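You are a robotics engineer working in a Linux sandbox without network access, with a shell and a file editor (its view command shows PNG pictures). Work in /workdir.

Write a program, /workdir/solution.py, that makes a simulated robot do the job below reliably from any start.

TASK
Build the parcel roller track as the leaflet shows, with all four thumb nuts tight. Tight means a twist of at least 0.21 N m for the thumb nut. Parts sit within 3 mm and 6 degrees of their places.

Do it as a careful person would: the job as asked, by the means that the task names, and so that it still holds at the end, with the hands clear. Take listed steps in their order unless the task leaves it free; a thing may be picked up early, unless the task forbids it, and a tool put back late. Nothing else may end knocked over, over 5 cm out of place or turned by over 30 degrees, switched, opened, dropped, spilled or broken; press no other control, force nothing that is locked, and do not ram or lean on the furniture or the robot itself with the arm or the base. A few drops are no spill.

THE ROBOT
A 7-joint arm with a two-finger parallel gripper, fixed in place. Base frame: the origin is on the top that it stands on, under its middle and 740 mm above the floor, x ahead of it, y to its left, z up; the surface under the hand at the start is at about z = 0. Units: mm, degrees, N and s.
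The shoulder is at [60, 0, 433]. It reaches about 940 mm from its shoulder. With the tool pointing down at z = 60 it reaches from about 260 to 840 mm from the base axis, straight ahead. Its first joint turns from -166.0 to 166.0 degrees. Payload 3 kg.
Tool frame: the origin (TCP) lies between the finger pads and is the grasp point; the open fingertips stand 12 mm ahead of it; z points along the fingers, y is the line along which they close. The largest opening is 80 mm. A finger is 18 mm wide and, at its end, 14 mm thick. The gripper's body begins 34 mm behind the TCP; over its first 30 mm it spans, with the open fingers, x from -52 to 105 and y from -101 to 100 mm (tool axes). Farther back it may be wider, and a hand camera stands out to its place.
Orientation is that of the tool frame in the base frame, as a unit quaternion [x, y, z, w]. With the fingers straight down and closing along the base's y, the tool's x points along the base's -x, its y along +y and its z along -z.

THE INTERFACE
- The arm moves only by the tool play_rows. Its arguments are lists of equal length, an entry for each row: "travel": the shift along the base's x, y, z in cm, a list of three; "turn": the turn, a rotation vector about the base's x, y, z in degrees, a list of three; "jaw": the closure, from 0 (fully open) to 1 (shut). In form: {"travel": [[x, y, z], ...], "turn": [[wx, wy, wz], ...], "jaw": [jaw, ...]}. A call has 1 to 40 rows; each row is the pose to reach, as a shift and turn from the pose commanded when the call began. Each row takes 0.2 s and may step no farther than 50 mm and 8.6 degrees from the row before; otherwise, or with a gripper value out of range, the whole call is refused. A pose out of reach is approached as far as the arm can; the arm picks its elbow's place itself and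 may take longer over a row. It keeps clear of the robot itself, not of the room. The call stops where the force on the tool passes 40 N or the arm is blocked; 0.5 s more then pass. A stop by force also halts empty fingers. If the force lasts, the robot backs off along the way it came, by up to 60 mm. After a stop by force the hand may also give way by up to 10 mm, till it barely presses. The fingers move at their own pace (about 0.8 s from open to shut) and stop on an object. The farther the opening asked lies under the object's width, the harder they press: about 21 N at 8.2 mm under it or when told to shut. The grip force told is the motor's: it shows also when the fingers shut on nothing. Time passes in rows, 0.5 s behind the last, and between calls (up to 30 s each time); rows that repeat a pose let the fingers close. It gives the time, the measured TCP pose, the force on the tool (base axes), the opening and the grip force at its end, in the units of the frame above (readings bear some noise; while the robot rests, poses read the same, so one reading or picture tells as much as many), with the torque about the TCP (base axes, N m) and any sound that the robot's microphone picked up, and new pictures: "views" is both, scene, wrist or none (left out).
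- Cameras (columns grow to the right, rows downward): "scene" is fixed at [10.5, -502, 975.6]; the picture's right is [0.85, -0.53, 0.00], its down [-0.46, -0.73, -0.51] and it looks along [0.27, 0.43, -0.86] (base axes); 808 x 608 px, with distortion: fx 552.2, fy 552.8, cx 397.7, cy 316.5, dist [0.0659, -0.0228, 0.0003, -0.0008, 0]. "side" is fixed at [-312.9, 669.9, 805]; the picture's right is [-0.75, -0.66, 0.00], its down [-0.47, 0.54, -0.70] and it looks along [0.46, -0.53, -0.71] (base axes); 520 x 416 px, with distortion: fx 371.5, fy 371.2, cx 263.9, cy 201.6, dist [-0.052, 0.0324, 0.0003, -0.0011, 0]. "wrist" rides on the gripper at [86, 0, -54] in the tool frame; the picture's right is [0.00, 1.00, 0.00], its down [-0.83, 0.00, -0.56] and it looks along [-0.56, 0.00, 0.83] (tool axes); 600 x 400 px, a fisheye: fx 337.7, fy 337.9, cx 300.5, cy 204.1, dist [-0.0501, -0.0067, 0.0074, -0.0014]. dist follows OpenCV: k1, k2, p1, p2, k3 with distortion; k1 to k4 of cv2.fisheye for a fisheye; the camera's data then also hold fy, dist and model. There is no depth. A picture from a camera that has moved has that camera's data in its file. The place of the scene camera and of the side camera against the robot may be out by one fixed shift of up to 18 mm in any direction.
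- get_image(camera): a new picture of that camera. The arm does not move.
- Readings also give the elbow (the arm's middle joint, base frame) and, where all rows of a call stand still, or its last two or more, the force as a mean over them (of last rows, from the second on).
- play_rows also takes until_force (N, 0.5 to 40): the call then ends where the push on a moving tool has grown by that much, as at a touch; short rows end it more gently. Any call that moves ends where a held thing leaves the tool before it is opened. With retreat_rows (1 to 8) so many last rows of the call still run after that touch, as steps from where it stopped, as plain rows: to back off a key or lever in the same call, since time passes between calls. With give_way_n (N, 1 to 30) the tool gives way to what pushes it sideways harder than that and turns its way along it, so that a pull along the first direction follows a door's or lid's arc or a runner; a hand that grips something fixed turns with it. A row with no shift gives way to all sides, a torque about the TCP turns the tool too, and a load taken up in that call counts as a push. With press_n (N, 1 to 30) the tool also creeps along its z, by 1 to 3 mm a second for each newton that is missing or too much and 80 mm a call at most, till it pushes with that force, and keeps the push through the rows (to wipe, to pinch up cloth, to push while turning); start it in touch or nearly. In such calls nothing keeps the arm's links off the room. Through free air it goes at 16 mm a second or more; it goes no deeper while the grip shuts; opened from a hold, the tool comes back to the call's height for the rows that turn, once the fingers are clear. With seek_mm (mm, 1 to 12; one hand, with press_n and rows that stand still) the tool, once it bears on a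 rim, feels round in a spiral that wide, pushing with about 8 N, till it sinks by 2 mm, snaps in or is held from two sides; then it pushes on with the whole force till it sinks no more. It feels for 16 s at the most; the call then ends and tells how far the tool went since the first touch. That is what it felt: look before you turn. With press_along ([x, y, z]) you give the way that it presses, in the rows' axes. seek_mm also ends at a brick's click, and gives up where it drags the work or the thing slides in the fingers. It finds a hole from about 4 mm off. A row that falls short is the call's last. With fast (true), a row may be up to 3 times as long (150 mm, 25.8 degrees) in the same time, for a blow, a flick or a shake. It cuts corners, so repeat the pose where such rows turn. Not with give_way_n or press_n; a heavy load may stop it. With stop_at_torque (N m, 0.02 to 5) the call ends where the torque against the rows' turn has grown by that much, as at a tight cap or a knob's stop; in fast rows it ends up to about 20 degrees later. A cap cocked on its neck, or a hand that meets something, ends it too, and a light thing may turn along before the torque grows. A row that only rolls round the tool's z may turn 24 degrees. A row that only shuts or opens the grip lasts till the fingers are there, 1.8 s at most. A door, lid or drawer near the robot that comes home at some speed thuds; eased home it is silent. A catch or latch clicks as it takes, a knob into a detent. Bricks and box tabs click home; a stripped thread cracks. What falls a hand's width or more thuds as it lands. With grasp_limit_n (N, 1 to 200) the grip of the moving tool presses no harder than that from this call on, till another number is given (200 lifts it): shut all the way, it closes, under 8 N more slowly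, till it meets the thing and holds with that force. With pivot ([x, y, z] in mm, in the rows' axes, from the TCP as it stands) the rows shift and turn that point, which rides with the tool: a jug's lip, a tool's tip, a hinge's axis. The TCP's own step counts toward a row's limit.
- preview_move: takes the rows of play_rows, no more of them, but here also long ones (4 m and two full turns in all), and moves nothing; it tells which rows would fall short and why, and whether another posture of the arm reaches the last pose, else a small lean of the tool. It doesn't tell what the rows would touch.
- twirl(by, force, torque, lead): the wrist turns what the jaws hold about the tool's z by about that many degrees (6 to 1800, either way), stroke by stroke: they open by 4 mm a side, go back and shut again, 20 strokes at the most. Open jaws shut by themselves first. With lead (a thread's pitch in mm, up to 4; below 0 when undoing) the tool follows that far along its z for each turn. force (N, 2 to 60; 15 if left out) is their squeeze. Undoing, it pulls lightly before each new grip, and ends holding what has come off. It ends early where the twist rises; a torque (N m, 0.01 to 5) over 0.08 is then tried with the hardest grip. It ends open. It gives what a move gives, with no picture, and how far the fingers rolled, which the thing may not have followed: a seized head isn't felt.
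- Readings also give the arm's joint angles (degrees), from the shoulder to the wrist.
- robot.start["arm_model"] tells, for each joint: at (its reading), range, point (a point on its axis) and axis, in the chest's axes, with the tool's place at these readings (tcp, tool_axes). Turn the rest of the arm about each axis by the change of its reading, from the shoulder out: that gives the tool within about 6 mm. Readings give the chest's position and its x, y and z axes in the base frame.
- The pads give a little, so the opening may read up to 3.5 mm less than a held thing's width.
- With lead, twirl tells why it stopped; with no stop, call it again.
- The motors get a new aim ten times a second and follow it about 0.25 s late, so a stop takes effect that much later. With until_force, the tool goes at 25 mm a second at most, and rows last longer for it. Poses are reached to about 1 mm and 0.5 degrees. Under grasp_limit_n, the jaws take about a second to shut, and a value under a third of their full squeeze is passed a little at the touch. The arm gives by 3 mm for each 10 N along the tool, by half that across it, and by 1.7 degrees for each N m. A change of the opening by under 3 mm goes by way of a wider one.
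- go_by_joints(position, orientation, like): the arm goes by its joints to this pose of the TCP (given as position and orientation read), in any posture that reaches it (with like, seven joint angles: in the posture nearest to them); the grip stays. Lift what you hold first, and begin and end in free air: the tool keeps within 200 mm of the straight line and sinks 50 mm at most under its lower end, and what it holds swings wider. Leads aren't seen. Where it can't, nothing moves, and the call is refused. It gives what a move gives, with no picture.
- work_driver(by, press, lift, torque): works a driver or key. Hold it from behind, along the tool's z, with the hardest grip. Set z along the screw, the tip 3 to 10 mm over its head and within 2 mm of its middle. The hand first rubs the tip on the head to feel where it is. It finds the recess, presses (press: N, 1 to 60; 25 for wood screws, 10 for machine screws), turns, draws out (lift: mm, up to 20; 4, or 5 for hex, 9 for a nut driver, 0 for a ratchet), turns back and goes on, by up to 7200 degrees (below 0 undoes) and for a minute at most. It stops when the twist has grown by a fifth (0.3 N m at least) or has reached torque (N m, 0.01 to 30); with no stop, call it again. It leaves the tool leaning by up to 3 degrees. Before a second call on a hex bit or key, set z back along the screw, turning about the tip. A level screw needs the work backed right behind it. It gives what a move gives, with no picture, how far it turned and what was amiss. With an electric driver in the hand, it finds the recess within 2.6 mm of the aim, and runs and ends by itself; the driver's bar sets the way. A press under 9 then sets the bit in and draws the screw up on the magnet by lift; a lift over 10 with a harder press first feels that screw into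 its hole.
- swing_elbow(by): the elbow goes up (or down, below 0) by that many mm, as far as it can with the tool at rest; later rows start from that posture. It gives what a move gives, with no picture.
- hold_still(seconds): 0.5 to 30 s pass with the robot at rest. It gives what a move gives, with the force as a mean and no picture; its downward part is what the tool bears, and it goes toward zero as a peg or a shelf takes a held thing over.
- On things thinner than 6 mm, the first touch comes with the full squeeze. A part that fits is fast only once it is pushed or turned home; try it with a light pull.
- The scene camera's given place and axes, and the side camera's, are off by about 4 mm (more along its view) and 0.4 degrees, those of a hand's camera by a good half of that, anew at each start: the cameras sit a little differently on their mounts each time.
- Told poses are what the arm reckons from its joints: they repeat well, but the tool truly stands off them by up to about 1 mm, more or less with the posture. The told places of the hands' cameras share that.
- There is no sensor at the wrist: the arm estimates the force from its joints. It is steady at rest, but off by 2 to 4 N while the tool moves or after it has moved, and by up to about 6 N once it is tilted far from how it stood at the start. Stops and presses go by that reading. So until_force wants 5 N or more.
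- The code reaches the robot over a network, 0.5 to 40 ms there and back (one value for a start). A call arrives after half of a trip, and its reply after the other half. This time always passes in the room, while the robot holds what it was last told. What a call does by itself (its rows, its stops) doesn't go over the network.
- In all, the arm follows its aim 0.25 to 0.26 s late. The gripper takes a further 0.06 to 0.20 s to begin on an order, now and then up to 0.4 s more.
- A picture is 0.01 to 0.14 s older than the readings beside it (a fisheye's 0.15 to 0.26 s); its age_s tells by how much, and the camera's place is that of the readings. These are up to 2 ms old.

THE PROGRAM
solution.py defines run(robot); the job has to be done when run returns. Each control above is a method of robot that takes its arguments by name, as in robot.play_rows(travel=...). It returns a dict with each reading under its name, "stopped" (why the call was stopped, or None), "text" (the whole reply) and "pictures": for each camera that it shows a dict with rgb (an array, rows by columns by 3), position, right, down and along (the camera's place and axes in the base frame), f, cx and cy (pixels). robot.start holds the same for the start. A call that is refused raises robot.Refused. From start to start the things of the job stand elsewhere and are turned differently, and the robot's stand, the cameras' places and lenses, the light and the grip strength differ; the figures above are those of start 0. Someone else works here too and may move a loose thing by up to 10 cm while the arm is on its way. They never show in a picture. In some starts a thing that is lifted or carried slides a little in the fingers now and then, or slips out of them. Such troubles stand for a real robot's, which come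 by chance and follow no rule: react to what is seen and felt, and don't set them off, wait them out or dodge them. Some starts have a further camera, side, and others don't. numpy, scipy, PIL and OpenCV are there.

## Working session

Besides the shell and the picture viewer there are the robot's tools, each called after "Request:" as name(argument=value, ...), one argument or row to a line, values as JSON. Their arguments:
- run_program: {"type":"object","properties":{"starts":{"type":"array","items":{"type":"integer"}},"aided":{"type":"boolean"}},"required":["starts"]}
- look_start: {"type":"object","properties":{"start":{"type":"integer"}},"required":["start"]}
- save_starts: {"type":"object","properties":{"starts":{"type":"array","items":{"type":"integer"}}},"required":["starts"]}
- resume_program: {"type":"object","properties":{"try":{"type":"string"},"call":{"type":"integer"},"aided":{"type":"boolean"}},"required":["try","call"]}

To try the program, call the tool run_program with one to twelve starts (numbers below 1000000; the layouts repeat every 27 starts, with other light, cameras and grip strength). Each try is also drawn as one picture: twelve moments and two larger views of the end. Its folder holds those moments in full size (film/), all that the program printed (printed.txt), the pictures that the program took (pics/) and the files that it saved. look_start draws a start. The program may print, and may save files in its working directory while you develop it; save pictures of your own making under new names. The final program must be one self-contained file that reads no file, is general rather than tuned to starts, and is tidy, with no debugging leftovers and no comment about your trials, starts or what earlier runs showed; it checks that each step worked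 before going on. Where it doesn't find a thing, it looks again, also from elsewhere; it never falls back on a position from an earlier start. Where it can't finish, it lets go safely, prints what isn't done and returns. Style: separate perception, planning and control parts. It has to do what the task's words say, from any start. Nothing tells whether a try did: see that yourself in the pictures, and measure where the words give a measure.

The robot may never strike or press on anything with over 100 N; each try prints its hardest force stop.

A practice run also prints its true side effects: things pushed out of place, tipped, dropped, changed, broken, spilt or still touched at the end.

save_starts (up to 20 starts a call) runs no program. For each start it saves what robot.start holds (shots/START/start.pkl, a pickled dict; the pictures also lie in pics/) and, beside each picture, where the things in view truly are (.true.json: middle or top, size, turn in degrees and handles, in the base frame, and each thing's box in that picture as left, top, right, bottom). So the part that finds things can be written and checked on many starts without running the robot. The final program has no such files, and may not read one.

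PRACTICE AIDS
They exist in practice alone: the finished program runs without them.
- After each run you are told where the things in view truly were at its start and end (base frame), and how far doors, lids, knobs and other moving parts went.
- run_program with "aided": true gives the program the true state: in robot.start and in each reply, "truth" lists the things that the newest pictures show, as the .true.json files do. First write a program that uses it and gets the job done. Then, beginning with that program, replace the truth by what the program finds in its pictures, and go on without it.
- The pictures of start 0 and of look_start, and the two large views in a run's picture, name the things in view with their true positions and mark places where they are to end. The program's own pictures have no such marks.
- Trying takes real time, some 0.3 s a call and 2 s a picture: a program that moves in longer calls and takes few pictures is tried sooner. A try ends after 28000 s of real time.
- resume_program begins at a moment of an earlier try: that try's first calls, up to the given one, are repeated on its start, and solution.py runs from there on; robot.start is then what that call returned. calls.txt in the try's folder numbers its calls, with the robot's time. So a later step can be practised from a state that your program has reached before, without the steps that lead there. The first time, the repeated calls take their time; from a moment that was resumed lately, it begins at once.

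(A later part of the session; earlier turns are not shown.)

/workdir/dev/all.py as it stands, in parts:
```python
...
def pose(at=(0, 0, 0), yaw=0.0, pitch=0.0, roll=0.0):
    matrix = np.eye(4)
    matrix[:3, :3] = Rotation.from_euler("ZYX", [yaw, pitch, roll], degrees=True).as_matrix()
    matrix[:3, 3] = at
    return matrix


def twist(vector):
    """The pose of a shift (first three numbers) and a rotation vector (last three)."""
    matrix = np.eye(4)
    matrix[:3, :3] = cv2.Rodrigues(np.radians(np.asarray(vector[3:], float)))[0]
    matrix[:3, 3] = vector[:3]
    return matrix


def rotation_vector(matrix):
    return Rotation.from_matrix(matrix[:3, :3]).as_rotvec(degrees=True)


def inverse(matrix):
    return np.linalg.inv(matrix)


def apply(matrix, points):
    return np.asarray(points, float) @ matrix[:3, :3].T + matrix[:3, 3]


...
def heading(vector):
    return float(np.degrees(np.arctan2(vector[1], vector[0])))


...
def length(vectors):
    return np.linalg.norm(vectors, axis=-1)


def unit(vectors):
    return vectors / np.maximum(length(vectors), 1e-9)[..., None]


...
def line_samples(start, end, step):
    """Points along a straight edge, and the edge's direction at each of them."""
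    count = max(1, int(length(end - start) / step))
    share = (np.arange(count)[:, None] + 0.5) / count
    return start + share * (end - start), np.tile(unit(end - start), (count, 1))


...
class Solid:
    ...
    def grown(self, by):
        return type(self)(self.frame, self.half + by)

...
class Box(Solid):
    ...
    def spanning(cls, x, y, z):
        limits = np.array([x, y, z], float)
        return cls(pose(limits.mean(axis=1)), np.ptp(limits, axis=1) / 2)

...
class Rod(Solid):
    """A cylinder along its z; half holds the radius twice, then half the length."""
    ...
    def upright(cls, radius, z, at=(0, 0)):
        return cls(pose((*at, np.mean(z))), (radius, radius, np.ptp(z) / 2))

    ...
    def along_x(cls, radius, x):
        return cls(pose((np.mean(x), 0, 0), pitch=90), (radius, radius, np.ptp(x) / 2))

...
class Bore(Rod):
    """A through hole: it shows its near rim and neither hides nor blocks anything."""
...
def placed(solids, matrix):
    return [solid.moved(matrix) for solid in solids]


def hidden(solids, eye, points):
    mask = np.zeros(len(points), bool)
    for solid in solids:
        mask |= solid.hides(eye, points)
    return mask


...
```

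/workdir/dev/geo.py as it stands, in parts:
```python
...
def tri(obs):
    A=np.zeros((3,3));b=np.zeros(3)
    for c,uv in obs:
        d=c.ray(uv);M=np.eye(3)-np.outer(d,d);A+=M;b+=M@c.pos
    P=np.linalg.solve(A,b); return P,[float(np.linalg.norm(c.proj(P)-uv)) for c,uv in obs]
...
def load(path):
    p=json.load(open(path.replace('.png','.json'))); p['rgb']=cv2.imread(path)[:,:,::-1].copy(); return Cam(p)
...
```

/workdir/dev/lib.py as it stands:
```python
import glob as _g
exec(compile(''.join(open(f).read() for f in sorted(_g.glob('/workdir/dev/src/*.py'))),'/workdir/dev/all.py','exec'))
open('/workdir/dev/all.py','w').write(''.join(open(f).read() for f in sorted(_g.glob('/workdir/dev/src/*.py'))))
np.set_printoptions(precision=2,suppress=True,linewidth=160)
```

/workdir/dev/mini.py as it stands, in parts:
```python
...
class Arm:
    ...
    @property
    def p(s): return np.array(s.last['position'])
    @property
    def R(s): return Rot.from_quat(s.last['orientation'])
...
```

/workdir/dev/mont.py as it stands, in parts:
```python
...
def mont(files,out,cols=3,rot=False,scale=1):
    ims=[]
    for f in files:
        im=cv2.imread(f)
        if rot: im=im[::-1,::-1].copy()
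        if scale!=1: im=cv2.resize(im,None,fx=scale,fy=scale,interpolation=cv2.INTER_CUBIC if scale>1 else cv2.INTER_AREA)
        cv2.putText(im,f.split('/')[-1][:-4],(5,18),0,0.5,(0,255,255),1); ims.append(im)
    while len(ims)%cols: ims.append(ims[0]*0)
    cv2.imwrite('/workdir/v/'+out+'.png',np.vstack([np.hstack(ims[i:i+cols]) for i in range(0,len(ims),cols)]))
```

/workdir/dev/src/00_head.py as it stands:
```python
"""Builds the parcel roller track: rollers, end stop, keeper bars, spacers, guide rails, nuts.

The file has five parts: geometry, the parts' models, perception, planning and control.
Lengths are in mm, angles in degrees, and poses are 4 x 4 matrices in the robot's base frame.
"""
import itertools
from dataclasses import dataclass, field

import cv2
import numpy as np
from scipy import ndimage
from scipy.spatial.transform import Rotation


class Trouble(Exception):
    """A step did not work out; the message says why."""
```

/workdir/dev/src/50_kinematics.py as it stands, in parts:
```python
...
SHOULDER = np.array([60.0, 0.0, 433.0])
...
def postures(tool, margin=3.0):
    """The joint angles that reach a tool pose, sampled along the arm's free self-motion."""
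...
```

```bash
cd /workdir/dev; cat > src/30_views.py <<'E'
# ======================================================================================
# Perception: pictures, and fitting a model's edges to them
# ======================================================================================

CAMERA_MOUNT = pose((85.7, 0, -55.5), pitch=-34.24) @ pose(yaw=90)


class View:
    """One picture of the hand camera, with the pose of the tool that took it."""

    def __init__(self, picture, opening, mount=CAMERA_MOUNT):
        told = pose(picture["position"])
        axes = np.array([picture[name] for name in ("right", "down", "along")]).T
        told[:3, :3] = Rotation.from_matrix(axes).as_matrix()
        self.tool = told @ inverse(CAMERA_MOUNT)
        self.mount, self.opening = mount, opening
        self.focal = np.array([picture["f"], picture.get("fy", picture["f"])])
        self.centre = np.array([picture["cx"], picture["cy"]])
        self.distortion = np.array(picture["dist"][:4])
        self.image = np.asarray(picture["rgb"], np.float32)[..., :3]
        self.size = np.array(self.image.shape[1::-1])
        self.cover = placed(finger_solids(opening), self.tool)

    @property
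    def eye(self):
        return apply(self.tool, self.mount[:3, 3])

    def project(self, points, mount=None):
        camera = self.tool @ (self.mount if mount is None else mount)
        local = (np.asarray(points) - camera[:3, 3]) @ camera[:3, :3]
        off_axis = np.maximum(length(local[..., :2]), 1e-9)
        angle = np.minimum(np.arctan2(off_axis, local[..., 2]), 1.4)
        bent = angle * np.polyval([*self.distortion[::-1], 1.0], angle ** 2)
        return local[..., :2] * (bent / off_axis)[..., None] * self.focal + self.centre

    def shows(self, points, cover=(), border=4):
        """Which points are inside the picture and not hidden by the fingers or by cover."""
        pixels = self.project(points)
        inside = ((pixels > border) & (pixels < self.size - 1 - border)).all(axis=-1)
        inside &= (length(pixels - self.centre) < 335) & (pixels[..., 1] < self.size[1] - 25)
        inside[inside] = ~hidden([*self.cover, *cover], self.eye, points[inside])
        return inside

    def colours(self, pixels):
        grid = np.asarray(pixels, np.float32).reshape(len(pixels), -1, 2)
        found = cv2.remap(self.image, grid, None, cv2.INTER_LINEAR,
                          borderMode=cv2.BORDER_REPLICATE)
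        return found.reshape(*np.shape(pixels)[:-1], 3)


class Trace:
    """Sample points on a model's visible edges in one view, and the contrast across them."""

    STEP = 0.5

    def __init__(self, view, model, where, reach, cover=()):
        self.view, self.reach = view, reach
        eye = apply(inverse(where), view.eye)
        points, directions = model.edges(eye)
        seen = view.shows(apply(where, points), cover)
        self.points = points[seen]
        self.pixels = view.project(apply(where, self.points))
        ahead = view.project(apply(where, self.points + 0.1 * directions[seen]))
        self.tangents = unit(ahead - self.pixels)
        self.normals = self.tangents[:, ::-1] * (-1, 1)
        self.offsets = np.arange(-reach, reach + 0.01, self.STEP)
        self.contrast, self.strength = self.measure(model.tint)

    def measure(self, tint):
        if not len(self.points):
            return np.zeros((2, 0, len(self.offsets)))
        across = np.arange(-self.reach - 2, self.reach + 2.01, self.STEP)
        line = self.pixels[:, None] + across[:, None] * self.normals[:, None]
        colours = np.mean([self.view.colours(line + slide * self.tangents[:, None])
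                           for slide in (-1.2, 0, 1.2)], axis=0)
        contrast = length(colours[:, 6:-2] - colours[:, 2:-6])
        relative = contrast / (length(colours[:, 4:-4]) + 40)
        strength = relative / (relative + 0.12)
        if tint is not None:
            share = tint(colours)
            strength *= 0.15 + 0.85 * np.maximum(share[:, 8:], share[:, :-8])
        return contrast, strength

    def shift(self, where, mount=None):
        """How far across their edges the points move in the picture at another pose."""
        moved = self.view.project(apply(where, self.points), mount) - self.pixels
        return (moved * self.normals).sum(axis=-1)

    def nearest_edges(self):
        """For each point, the offset of the most likely edge in the picture, and its weight."""
        left, middle, right = self.contrast[:, :-2], self.contrast[:, 1:-1], self.contrast[:, 2:]
        merit = np.where((middle >= left) & (middle > right), self.strength[:, 1:-1], 0)
        nearness = np.exp(-(self.offsets[1:-1] / self.reach) ** 2)
        pick = np.arange(len(merit)), (merit * nearness).argmax(axis=1)
        curve = np.minimum(left[pick] - 2 * middle[pick] + right[pick], -1e-6)
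        fine = np.clip(0.5 * (left[pick] - right[pick]) / curve, -0.5, 0.5)
        return self.offsets[1:-1][pick[1]] + fine * self.STEP, merit[pick]


@dataclass
class Fit:
    where: np.ndarray
    support: float
    spread: np.ndarray
    mount: np.ndarray = None


def slopes(trace, where, mount_too=False):
    """The points' shifts per mm and degree of the model's pose (and the camera's mount)."""
    steps = 0.05 * np.eye(6)
    columns = [trace.shift(where @ twist(step)) for step in steps]
    if mount_too:
        columns += [trace.shift(where, trace.view.mount @ twist(step)) for step in steps]
    return np.stack(columns, axis=1) / 0.05


def robust_step(rows, offsets, weights, prior, drift, scale):
    """A least-squares step that discounts stray edges and is held back by a prior."""
    stiffness = np.diag(1 / np.maximum(prior, 1e-4) ** 2)
    step = np.zeros(len(prior))
    for width in np.array([3, 2, 1.4, 1, 1]) * scale:
        trust = weights / (1 + ((offsets - rows @ step) / width) ** 2) ** 2
        normal = rows.T @ (rows * trust[:, None]) + stiffness
        step = np.linalg.solve(normal, rows.T @ (trust * offsets) - stiffness @ drift)
    return step, np.sqrt(np.diag(np.linalg.inv(normal)))


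def edge_support(traces):
    """The mean strength of the edges that lie where the model has them."""
    found = [trace.nearest_edges() for trace in traces if len(trace.points)]
    if not found:
        return 0.0
    offsets, weights = (np.concatenate(column) for column in zip(*found))
    return float(np.mean(weights * np.exp(-(offsets / 1.3) ** 2)))


def scan(model, where, views, extent, cover=()):
    """The best pose on a grid of shifts and turns; extent gives the range of each of the six."""
    probe = [Trace(view, model, where, 1, cover) for view in views]
    rows = [slopes(trace, where) for trace in probe]
    if not sum(map(len, rows)):
        return where
    pixel_range = np.sqrt(np.mean(np.vstack(rows) ** 2, axis=0)) * extent
    counts = np.clip(np.ceil(pixel_range / 1.5), 0, 9).astype(int)
    grid = np.array(list(itertools.product(
        *[np.linspace(-size, size, 2 * count + 1) if count else [0.0]
          for size, count in zip(extent, counts)])), np.float32)
    blur = max(1.0, (pixel_range / np.maximum(counts, 1)).max() / 2) / Trace.STEP
    merit = np.zeros(len(grid))
    for view, row in zip(views, rows):
        if len(row):
            reach = int(min(60, (np.abs(row) @ extent).max() + 2))
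            trace = Trace(view, model, where, reach, cover)
            strength = ndimage.gaussian_filter1d(trace.strength, blur, axis=1)
            for index in range(0, len(row), 1 + len(row) // 200):
                merit += np.interp(grid @ row[index], trace.offsets, strength[index])
    return where @ twist(grid[merit.argmax()])


def fit(model, where, views, prior, cover=(), reaches=(6, 4, 3, 2, 2)):
    """Moves the model onto the pictures' edges; prior tells how unsure each of the six is."""
    prior, drift = np.array(prior, float), np.zeros(6)
    spread = prior
    for reach in reaches:
        traces = [Trace(view, model, where, reach, cover) for view in views]
        traces = [trace for trace in traces if len(trace.points)]
        if not traces:
            return Fit(where, 0.0, prior)
        rows = np.vstack([slopes(trace, where) for trace in traces])
        offsets, weights = (np.concatenate(column)
                            for column in zip(*[trace.nearest_edges() for trace in traces]))
        step, spread = robust_step(rows, offsets, weights, prior, drift, reach / 2.5)
        where, drift = where @ twist(step), drift + step
    return Fit(where, edge_support([Trace(view, model, where, 2, cover) for view in views]), spread)


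E
cat > src/20_models.py <<'E'
# ======================================================================================
# The parts, in their own axes
# ======================================================================================

def ramp(value, low, high):
    return np.clip((value - low) / (high - low), 0, 1)


def excess_of(colours, weights):
    """A colour difference, relative to the colour's brightness."""
    return colours @ np.array(weights, np.float32) / (colours.max(axis=-1) + 12)


def blue(colours):
    return ramp(excess_of(colours, (-1, 0, 1)), 0.12, 0.30)


def green(colours):
    return ramp(np.minimum(excess_of(colours, (-1, 1, 0)), excess_of(colours, (0, 1, -1))),
                0.10, 0.25)


def red(colours):
    return ramp(excess_of(colours, (1, -1, 0)), 0.36, 0.48)


def yellow(colours):
    return ramp(excess_of(colours, (0, 1, -1)), 0.32, 0.48)


@dataclass
class Model:
    """A part's solids and the colour to look for; lines are edges that no solid accounts for."""
    name: str
    solids: list
    tint: object = None
    step: float = 3.0
    lines: list = field(default_factory=list)

    def edges(self, eye):
        pieces = [solid.edges(eye, self.step) for solid in self.solids]
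        pieces += [line_samples(*np.array(line, float), self.step) for line in self.lines]
        points, directions = (np.vstack(column) for column in zip(*pieces))
        seen = ~hidden([solid.grown(-0.05) for solid in self.solids], eye, points)
        return points[seen], directions[seen]


def finger_solids(opening):
    """The fingers in the tool's axes, a little oversize."""
    solids = []
    for side in (-1, 1):
        inner = side * opening / 2
        solids.append(Box.spanning((-10, 10), sorted((inner - side * 0.5, inner + side * 15)), (-9, 12)))
        solids.append(Box.spanning((-12, 12), sorted((inner + side * 2, inner + side * 30)), (-45, -7)))
    return solids


E
cat > util.py <<'E'
from lib import *
import json,glob,pickle
def pic(path):
    p=json.load(open(path.replace('.png','.json'))); p['rgb']=cv2.imread(path)[:,:,::-1].copy(); return p
def save(n,im): cv2.imwrite('/workdir/v/'+n+'.png',np.ascontiguousarray(np.clip(im,0,255).astype(np.uint8)[:,:,::-1]))
def overlay(view,items,scale=2,cover=()):
    im=cv2.resize(np.clip(view.image,0,255).astype(np.uint8),None,fx=scale,fy=scale,interpolation=cv2.INTER_CUBIC)
    for model,where in items:
        t=Trace(view,model,where,2,cover)
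        if not len(t.points): continue
        o,w=t.nearest_edges()
        for u,a,b in zip(t.pixels,o,w):
            cv2.circle(im,tuple((((u+0.5)*scale-0.5)*8).astype(int)),8,(0,255,0) if abs(a)<1 and b>0.25 else (255,0,0),-1,cv2.LINE_AA,3)
    return im
def grid(ims,cols):
    ims=list(ims)
    while len(ims)%cols: ims.append(ims[0]*0)
    return np.vstack([np.hstack(ims[i:i+cols]) for i in range(0,len(ims),cols)])
def label(im,t):
    im=np.ascontiguousarray(np.clip(im,0,255).astype(np.uint8)); cv2.putText(im,str(t),(5,18),0,0.55,(255,0,255),2); return im
def ortho(v,frame,xr,yr,res):
    X,Y=np.meshgrid(np.arange(*xr,res),np.arange(*yr,res)); P=apply(frame,np.stack([X,Y,0*X],-1)); return v.colours(v.project(P))
E
cat > cal.py <<'E'
from util import *
from scipy.optimize import least_squares
D='../runs/004_start0/pics/'
names=['002','003','005','006','007','010','011','012','016','017','019','021','023']
views=[View(pic(D+n+'_wrist.png'),80) for n in names]
def mk(d):
    H,yi,yo,sx,sy,sr,ch,c0,cw=d
    S=[]
    for s in (-1,1):
        S.append(Box.spanning((-185,185),sorted((s*yi,s*yo)),(0,H)))
        for e in (-1,1): S.append(Rod.upright(sr,(H,89),(e*sx,s*sy)))
    for x in (-c0,0,c0): S.append(Box.spanning((x-cw,x+cw),(-yi,yi),(0,ch)))
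    return Model('f',S,None,2.0)
d=np.array([40,68,88,172,78,4,10,165,15.])
W=pose((315,135,0),-90); M=CAMERA_MOUNT.copy()
for reach in (10,8,6,4,3,2,2,2):
    m=mk(d)
    for v in views: v.mount=M
    tr=[Trace(v,m,W,reach) for v in views]
    rows=np.vstack([slopes(t,W,True) for t in tr]); o,w=(np.concatenate(c) for c in zip(*[t.nearest_edges() for t in tr]))
    st,sp=robust_step(rows,o,w,np.array([5,5,2,.1,.1,3,3,3,3,1,1,1.]),np.zeros(12),reach/2.5)
    W=W@twist(st[:6]); M=M@twist(st[6:]); print(reach,st,edge_support(tr))
print(W[:3,3],heading(W[:,0]),M[:3,3],rotation_vector(inverse(CAMERA_MOUNT)@M),sp)
for v in views: v.mount=M
pickle.dump((W,M),open('cal0.pkl','wb'))
for v,n in zip(views,names):
    f=fit(m,W,[v],(3,3,3,0.01,0.01,1)); print(n,(inverse(W)@f.where)[:3,3],rotation_vector(inverse(W)@f.where)[2].round(2),round(f.support,2))
save('a',grid([overlay(views[i],[(m,W)],1.5) for i in (0,3,6,11)],2))
E
python3 cal.py
```

```text
10 [-0.13 -1.3   0.89 -0.01  0.   -0.23  0.43 -0.47  0.91  0.1  -0.09  0.22] 0.19511765683548712
8 [ 0.12 -0.06 -0.35  0.06 -0.01 -0.02 -0.12  0.    0.66  0.11  0.03  0.02] 0.34031257399176124
6 [ 0.04  0.01 -0.5   0.02 -0.02 -0.    0.08 -0.2   0.44  0.01 -0.03  0.01] 0.3430074696500084
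4 [ 0.02  0.02 -1.03  0.01 -0.01 -0.01  0.03 -0.46  0.73 -0.02 -0.02  0.02] 0.3584807044889437
3 [-0.01  0.03 -0.67  0.04 -0.   -0.01  0.05 -0.36  0.44 -0.04 -0.02  0.  ] 0.37048470091773567
2 [-0.06  0.01 -0.46 -0.02  0.01  0.01  0.1  -0.1   0.2   0.01 -0.01 -0.01] 0.37315280851082944
2 [-0.05 -0.01 -0.07 -0.04  0.01  0.   -0.02  0.05 -0.04  0.02  0.02  0.  ] 0.3733809390550456
2 [-0.04 -0.01  0.05 -0.03  0.01  0.   -0.06  0.07 -0.09  0.01  0.03  0.  ] 0.37363350170675014
[313.71 135.11  -2.15] -90.25637783194685 [ 85.11   0.5  -52.  ] [ 0.19 -0.1   0.27] [0.02 0.02 0.21 0.03 0.01 0.01 0.08 0.12 0.19 0.02 0.02 0.01]
002 [ 0.49 -1.23  2.4 ] -0.07 0.48
003 [ 0.76 -1.15  1.89] -0.1 0.39
005 [ 0.2  -1.37  1.77] 0.04 0.44
006 [-0.63 -0.36  0.73] -0.0 0.42
007 [-0.38 -0.59  1.52] 0.05 0.47
010 [-1.   -0.47  0.49] 0.29 0.47
011 [ 0.4  -0.38  0.01] 0.08 0.42
012 [ 0.55 -0.18 -0.18] -0.02 0.41
016 [-1.72  0.46 -0.1 ] 0.11 0.52
017 [ 0.17 -0.12  0.06] -0.01 0.49
019 [-0.5   0.01 -0.1 ] 0.08 0.46
021 [0.67 1.64 1.9 ] -0.14 0.4
023 [0.97 0.87 1.06] -0.01 0.39
```

View /workdir/v/a.png

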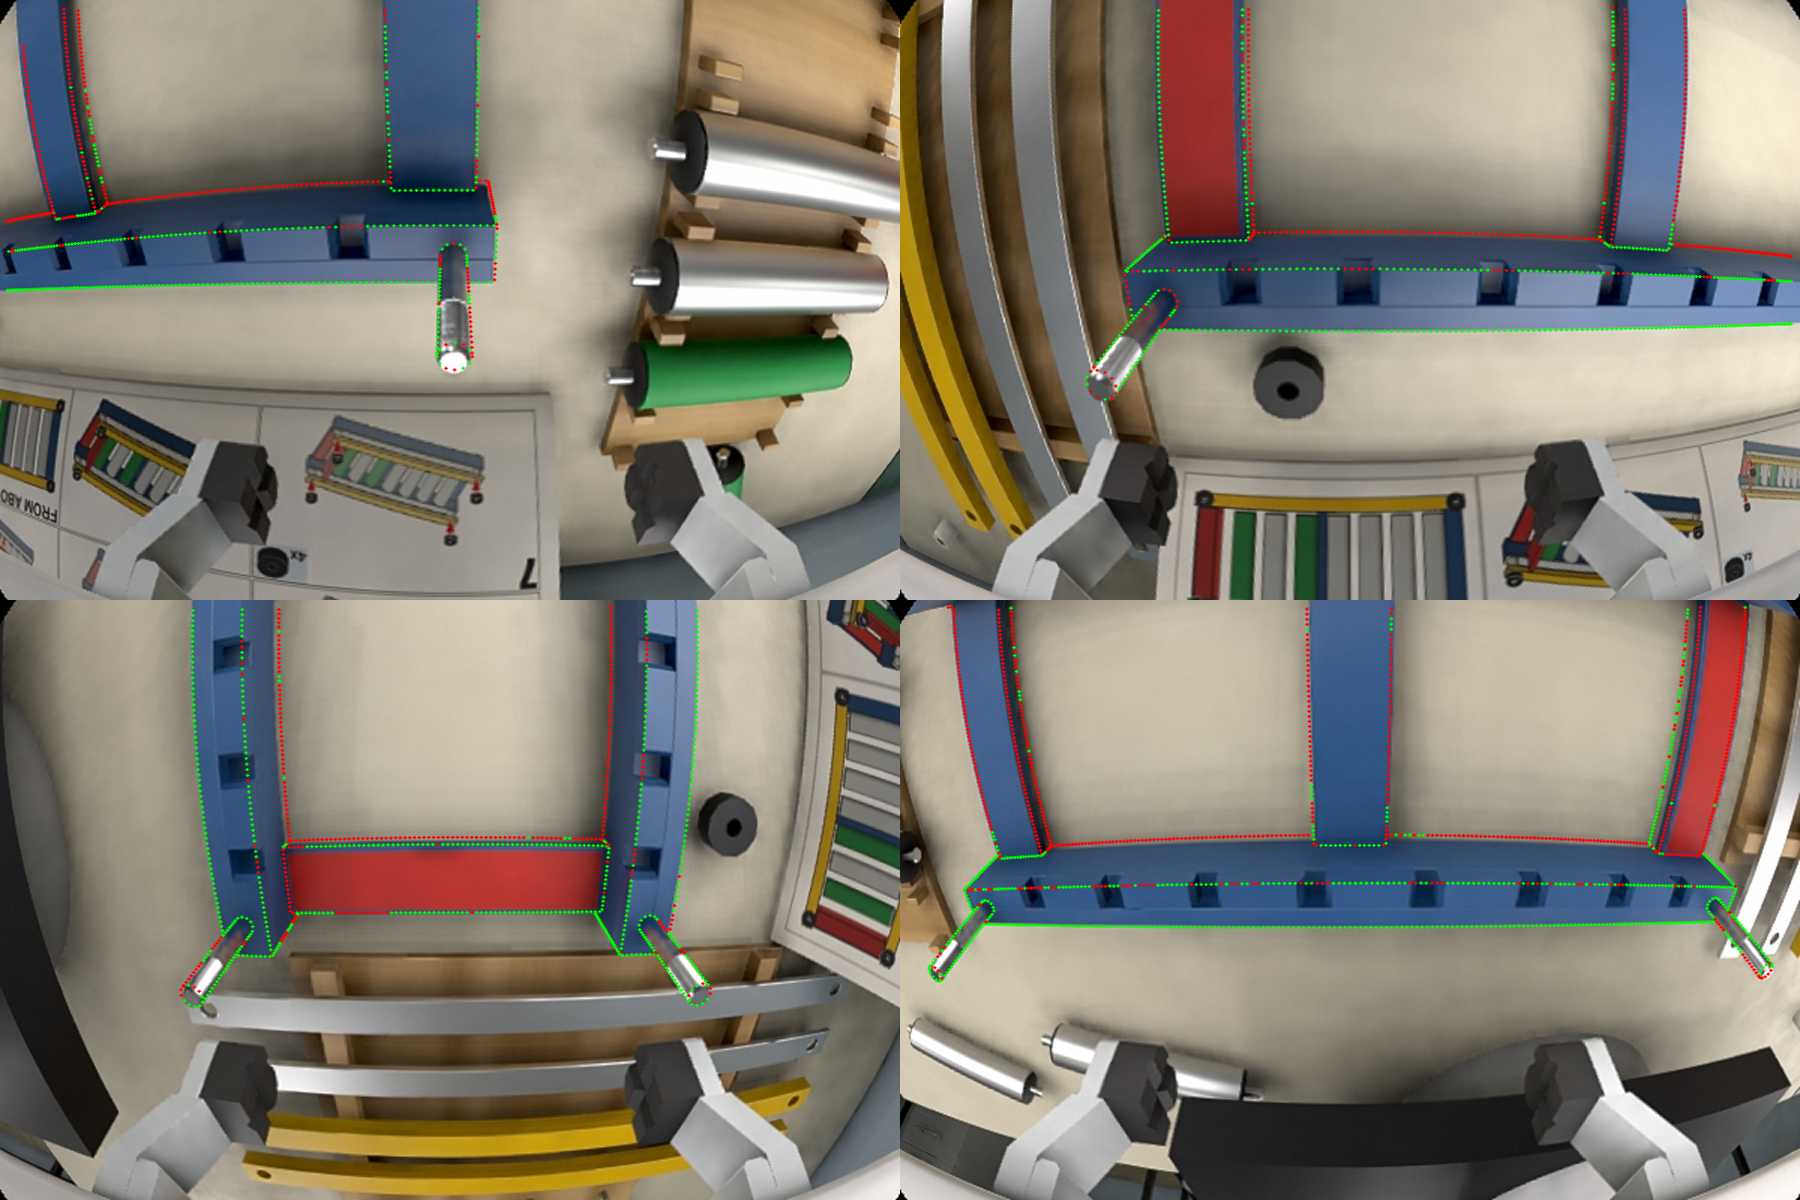

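```bash
cd /workdir/dev; cat > dims.py <<'E'
from util import *
def fit_dims(mk,d,views,W,names,prior,vprior=(2,2,2,.2,.2,.3),reaches=(6,5,4,3,3,2,2,2)):
    d=np.array(d,float); Ws=[W.copy() for v in views] if isinstance(W,np.ndarray) else list(W); n=len(d)
    drift=np.zeros(n+6*len(views))
    for reach in reaches:
        m=mk(d); ms=[mk(d+1e-3*e) for e in np.eye(n)]; R=[];O=[];Wt=[]
        from scipy.spatial import cKDTree
        for k,(v,w) in enumerate(zip(views,Ws)):
            t=Trace(v,m,w,reach); eye=apply(inverse(w),v.eye)
            r=np.zeros((len(t.points),n+6*len(views)))
            for j,m2 in enumerate(ms):
                p2=m2.edges(eye)[0]; dist,idx=cKDTree(p2).query(t.points)
                r[:,j]=np.where(dist<0.02,((v.project(apply(w,p2[idx]))-t.pixels)*t.normals).sum(-1)/1e-3,0)
            r[:,n+6*k:n+6*k+6]=slopes(t,w); o,wt=t.nearest_edges(); R.append(r);O.append(o);Wt.append(wt)
        st,sp=robust_step(np.vstack(R),np.concatenate(O),np.concatenate(Wt),np.r_[prior,np.tile(vprior,len(views))],drift,reach/2.5)
        drift+=st; d+=st[:n]; Ws=[w@twist(st[n+6*k:n+6*k+6]) for k,w in enumerate(Ws)]
    print(' '.join(f'{a}={b:.2f}({c:.2f})' for a,b,c in zip(names.split(),d,sp)))
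    return d,Ws
E
cat > cal.py <<'E'
from dims import *
D='../runs/004_start0/pics/'
names=['002','003','005','006','007','010','011','012','016','017','019','021','023']
W,M=pickle.load(open('cal0.pkl','rb'))
views=[View(pic(D+n+'_wrist.png'),80,M) for n in names]
def mk(d):
    H,yi,yo,L,sx,sy,sr,st,ch,c0,cw,n0,npitch,nw,ny,ex=d
    S=[];lines=[]
    for s in (-1,1):
        S.append(Box.spanning((-L,L),sorted((s*yi,s*yo)),(0,H)))
        for e in (-1,1): S+=[Rod.upright(sr,(H,st),(e*sx,s*sy))]
        for x in list(n0+npitch*np.arange(7))+[ex]:
            lines+=[((x+e*nw,s*yi,H),(x+e*nw,s*ny,H)) for e in (-1,1)]+[((x-nw,s*ny,H),(x+nw,s*ny,H))]
    for x in (-c0,0,c0): S.append(Box.spanning((x-cw,x+cw),(-yi,yi),(0,ch)))
    return Model('f',S,None,1.93,lines)
d,Ws=fit_dims(mk,[38,68,88,185,172,78,4,89,8,165,15,-138,42,6.5,80,146],views,pose((313.7,135.1,0),-90.25),'H yi yo L sx sy sr st ch c0 cw n0 pitch nw ny ex',[2,2,.5,.02,2,2,1,1,3,3,3,3,1,1,2,3],reaches=(8,8,6,5,4,3,3,2,2,2))
for w,n in zip(Ws,names): print(n,w[:3,3],rotation_vector(pose(yaw=90)@w))
save('a',grid([overlay(views[i],[(mk(d),Ws[i])],1.5) for i in (0,3,6,11)],2))
E
python3 cal.py
```

```text
H=35.49(0.06) yi=68.24(0.04) yo=87.96(0.05) L=185.00(0.02) sx=172.33(0.07) sy=78.15(0.07) sr=3.86(0.02) st=84.88(0.15) ch=7.09(0.06) c0=165.31(0.06) cw=14.84(0.02) n0=-140.33(0.08) pitch=42.11(0.02) nw=6.37(0.03) ny=79.34(0.06) ex=147.40(0.10)
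002 [313.22 134.4    3.34] [-0.19  0.04 -0.23]
003 [313.04 134.6    3.31] [-0.17 -0.1  -0.26]
005 [312.94 135.03   2.59] [-0.21 -0.15 -0.23]
006 [313.47 135.02   2.6 ] [-0.17 -0.26 -0.28]
007 [313.72 135.7    2.57] [-0.16 -0.12 -0.3 ]
010 [313.71 135.16   3.19] [ 0.04  0.16 -0.22]
011 [313.53 135.41   2.95] [-0.22  0.34 -0.3 ]
012 [313.47 135.1    2.28] [-0.22  0.39 -0.29]
016 [313.7  136.04   2.69] [ 0.18 -0.27 -0.31]
017 [313.56 134.11   2.87] [ 0.13 -0.27 -0.26]
019 [313.69 134.82   2.09] [ 0.08 -0.23 -0.18]
021 [314.08 134.36   2.61] [ 0.26  0.05 -0.35]
023 [313.71 134.34   2.23] [ 0.22  0.05 -0.33]
```

View /workdir/v/a.png

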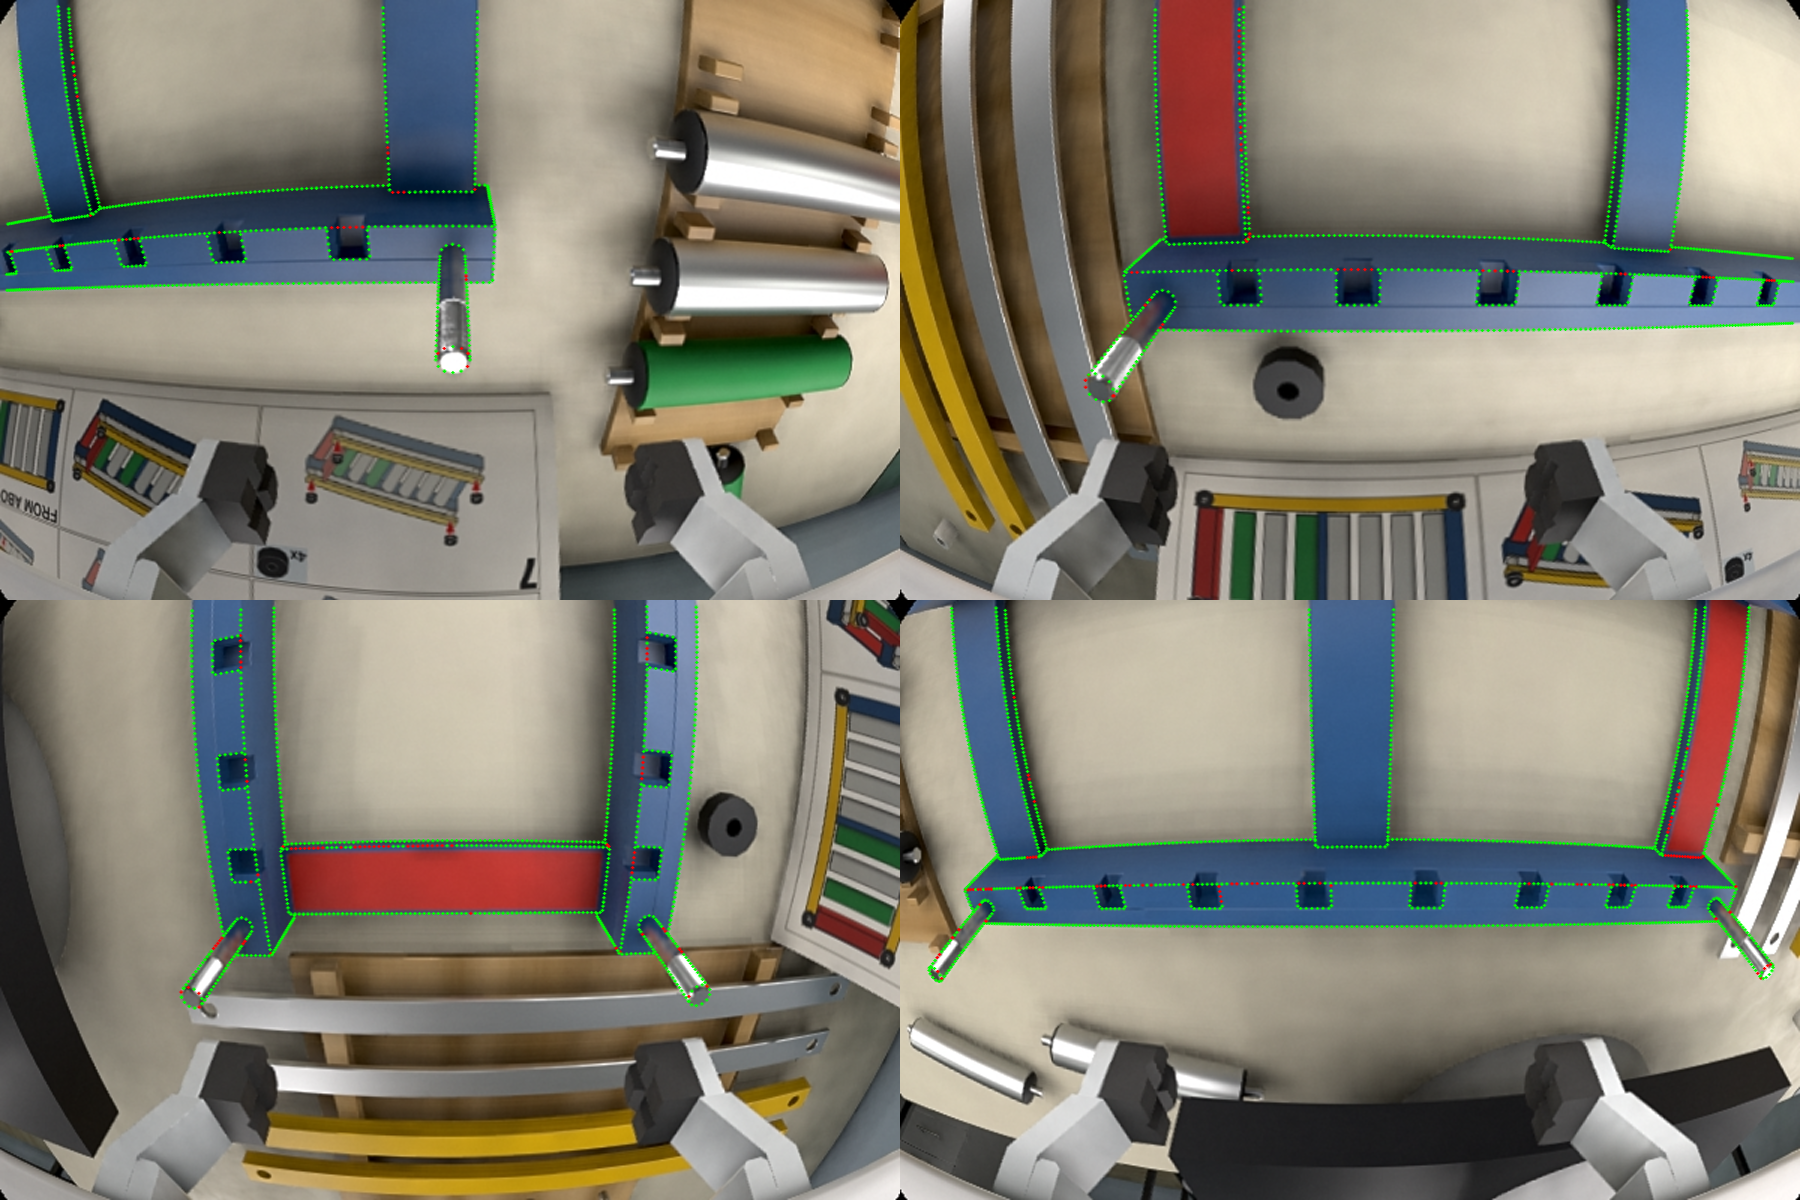

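```bash
cd /workdir/dev; cat > cal.py <<'E'
from dims import *
W,M=pickle.load(open('cal0.pkl','rb'))
def V(run,*names,gap=80): return [View(pic(f'../runs/{run}_start0/pics/{n}_wrist.png'),gap,M) for n in names]
ims=[]
def show(m,v,w,s=3):
    u=v.project(w[:3,3]); im=overlay(v,[(m,w)],s); x,y=(u*s).astype(int); im=np.pad(im,((300,300),(450,450),(0,0))); ims.append(im[y+150:y+450,x:x+900])
def roller(d):
    r,L,pl,pr,cl,cr=d
    return Model('r',[Rod.along_x(r,(-L,L)),Rod.along_x(pr,(L,pl)),Rod.along_x(pr,(-pl,-L))]+[Rod.along_x(cr,sorted((s*L,s*cl))) for s in(-1,1)],None,1.53)
vs=V('004','002','003','016','017')+V('003','027','016','026')
d,Ws=fit_dims(roller,[15,64,78,4,66,14.5],vs,pose((359,450,23),90),'r L pl pr cl cr',[.02,2,.5,1,2,1],vprior=(2,2,2,.01,.2,.3))
for w in Ws: print(w[:3,3])
show(roller(d),vs[0],Ws[0]); show(roller(d),vs[4],Ws[4])
def ring(d):
    r,h,b=d
    return Model('n',[Rod.upright(r,(0,h)),Bore.upright(b,(0,h))],None,0.93)
vs=V('004','006','007','010','011')+V('003','012','018','022')
p=Trace  
import geo
P,_=geo.tri([(geo.load(f'../runs/004_start0/pics/{n}_wrist.png'),np.array(u)) for n,u in (('007',(352,218.5)),('010',(392,96)))]);print(P)
w=scan(ring([15,14,4]),pose((P[0],P[1],0)),vs,np.array([5,5,3,0,0,0]))
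d,Ws=fit_dims(ring,[15,14,4],vs,w,'r h b',[2,3,1],vprior=(.4,.4,.4,.01,.01,.01),reaches=(6,6,5,4,3,2,2))
print(fit(ring(d),w,vs,(3,3,3,0,0,0)).where[:3,3],w[:3,3])
show(ring(d),vs[0],Ws[0]); 
vs=V('004','028','029')+V('003','020')+V('004','031',gap=0)
w=scan(ring([9,20,4.5]),pose((347,-298,8)),vs,np.array([5,5,3,0,0,0]))
d,Ws=fit_dims(ring,[9,20,4.5],vs,w,'r h b',[.5,.1,1],vprior=(1,1,1,.01,.01,.01))
for w in Ws: print(w[:3,3])
show(ring(d),vs[1],Ws[1],4)
def bar(d):
    L,hw,t,hx,b=d
    return Model('b',[Box.spanning((-L,L),(-hw,hw),(-t/2,t/2))]+[Bore.upright(b,(-t/2,t/2),(s*hx,0)) for s in (-1,1)],None,1.33)
vs=V('004','028','034','011','010')+V('003','022')
d,Ws=fit_dims(bar,[185,9.5,12,172,5],vs,pose((369,-218,24)),'L hw t hx b',[.01,.5,.5,2,1],vprior=(2,2,2,.2,.2,.3))
for w in Ws: print(w[:3,3])
show(bar(d),vs[0],Ws[0]@pose((-150,0,0)) if 0 else Ws[0])
vs=V('004','034','011','010','007')+V('003','022')
d,Ws=fit_dims(bar,[185,9.5,4,172,5],vs,pose((369,-134,20)),'L hw t hx b',[.01,.5,.1,2,1],vprior=(2,2,2,.2,.2,.3))
for w in Ws: print(w[:3,3])
def stop(d):
    L,t,h,pl,th=d
    return Model('s',[Box.spanning((-L,L),(-t,t),(0,h)),Box.spanning((L,pl),(-t,t),(0,th)),Box.spanning((-pl,-L),(-t,t),(0,th))],red,1.53)
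vs=V('003','026','027')
d,Ws=fit_dims(stop,[64,4,50,78,8],vs,pose((334,590,8)),'L t h pl th',[3,.2,.2,.2,3],vprior=(2,2,2,.2,.2,.3),reaches=(8,8,6,4,3,2,2))
for w in Ws: print(w[:3,3])
show(stop(d),vs[0],Ws[0]@pose((0,0,0)))
save('a',grid(ims,2))
E
python3 cal.py
```

```text
r=14.99(0.02) L=64.46(0.19) pl=77.62(0.24) pr=3.27(0.08) cl=64.49(0.19) cr=15.00(0.06)
[359.61 450.59  21.83]
[358.98 449.17  22.93]
[360.37 452.7   19.46]
[359.3  448.71  22.29]
[359.39 449.64  21.67]
[359.73 450.92  20.24]
[359.09 450.75  21.45]
[440.1   -3.65  15.67]
r=13.87(0.03) h=12.19(0.16) b=4.16(0.05)
[440.29  -3.96  -0.17] [441.35  -3.65  -3.  ]
r=9.00(0.04) h=19.99(0.09) b=4.30(0.06)
[ 345.61 -298.06    6.31]
[ 345.95 -297.9     6.65]
[ 346.31 -297.92    6.86]
[ 345.79 -298.08    6.44]
L=185.00(0.01) hw=9.33(0.06) t=11.45(0.11) hx=172.30(0.16) b=4.70(0.08)
[ 369.66 -218.97   23.28]
[ 367.35 -217.6    23.71]
[ 369.   -216.28   21.68]
[ 368.41 -217.47   21.45]
[ 368.57 -217.2    23.79]
L=185.00(0.01) hw=8.84(0.04) t=3.50(0.07) hx=171.94(0.31) b=4.38(0.14)
[ 369.22 -132.15   17.33]
[ 368.98 -136.15   15.63]
[ 368.   -134.16   17.73]
[ 370.13 -135.45   16.73]
[ 365.34 -134.38   24.04]
L=61.59(0.19) t=3.61(0.05) h=49.94(0.16) pl=77.91(0.18) th=9.05(0.21)
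[334.62 590.35   4.96]
[335.26 590.47   5.25]
```

View /workdir/v/a.png

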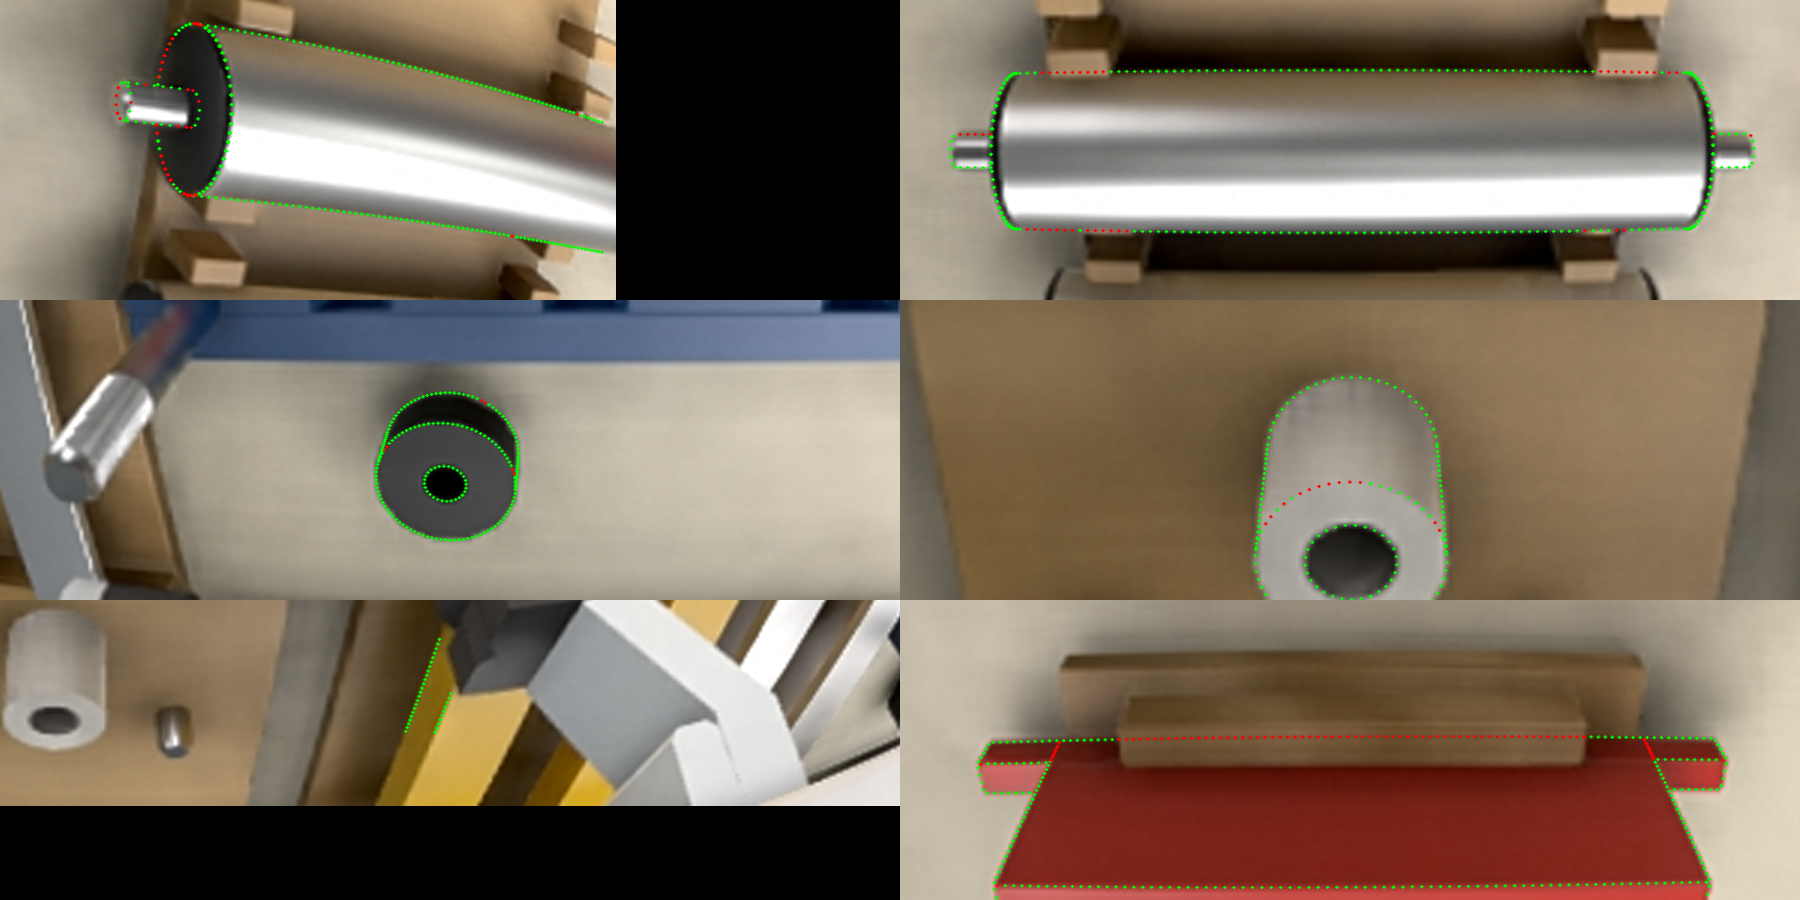

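```bash
cd /workdir
cat dev/src/00_head.py dev/src/10_geometry.py dev/src/50_kinematics.py > solution.py; cat >> solution.py <<'E'
DOWN=pose(pitch=180)
def run(robot):
    import time
    t0=time.time()
    j=robot.start['joint angles']; az0=heading(np.array(robot.start['position'])-SHOULDER)
    order=[-90,-45,0,45,90]
    if az0>0: order=order[::-1]
    r=robot.start
    p=np.array(r['position']); tgt=SHOULDER+unit((p-SHOULDER)*(1,1,0))*380; tgt[2]=330
    d=tgt-p; n=int(length(d)/40)+1
    robot.play_rows(travel=[(d*(k+1)/n/10).tolist() for k in range(n)],turn=[[0,0,0]]*n,jaw=[0]*n)
    for az in order:
        T=pose(SHOULDER*(1,1,0),az)@pose((380,0,330),0,15)@DOWN
        J=postures(T); like=J[np.argmin(np.abs(J[:,2])+np.abs(J[:,1]))]
        r=robot.go_by_joints(position=T[:3,3].tolist(),orientation=Rotation.from_matrix(T[:3,:3]).as_quat().tolist(),like=like.tolist())
        if az==0: print(np.round(like,1),r['joint angles'],np.round(np.array(r['position'])-T[:3,3],1),r['time_s'],round(time.time()-t0,1))
        g=robot.get_image(camera='wrist')
    print(g.keys(), g['time_s'] if 'time_s' in g else None)
E
```

```text
(no output)
```

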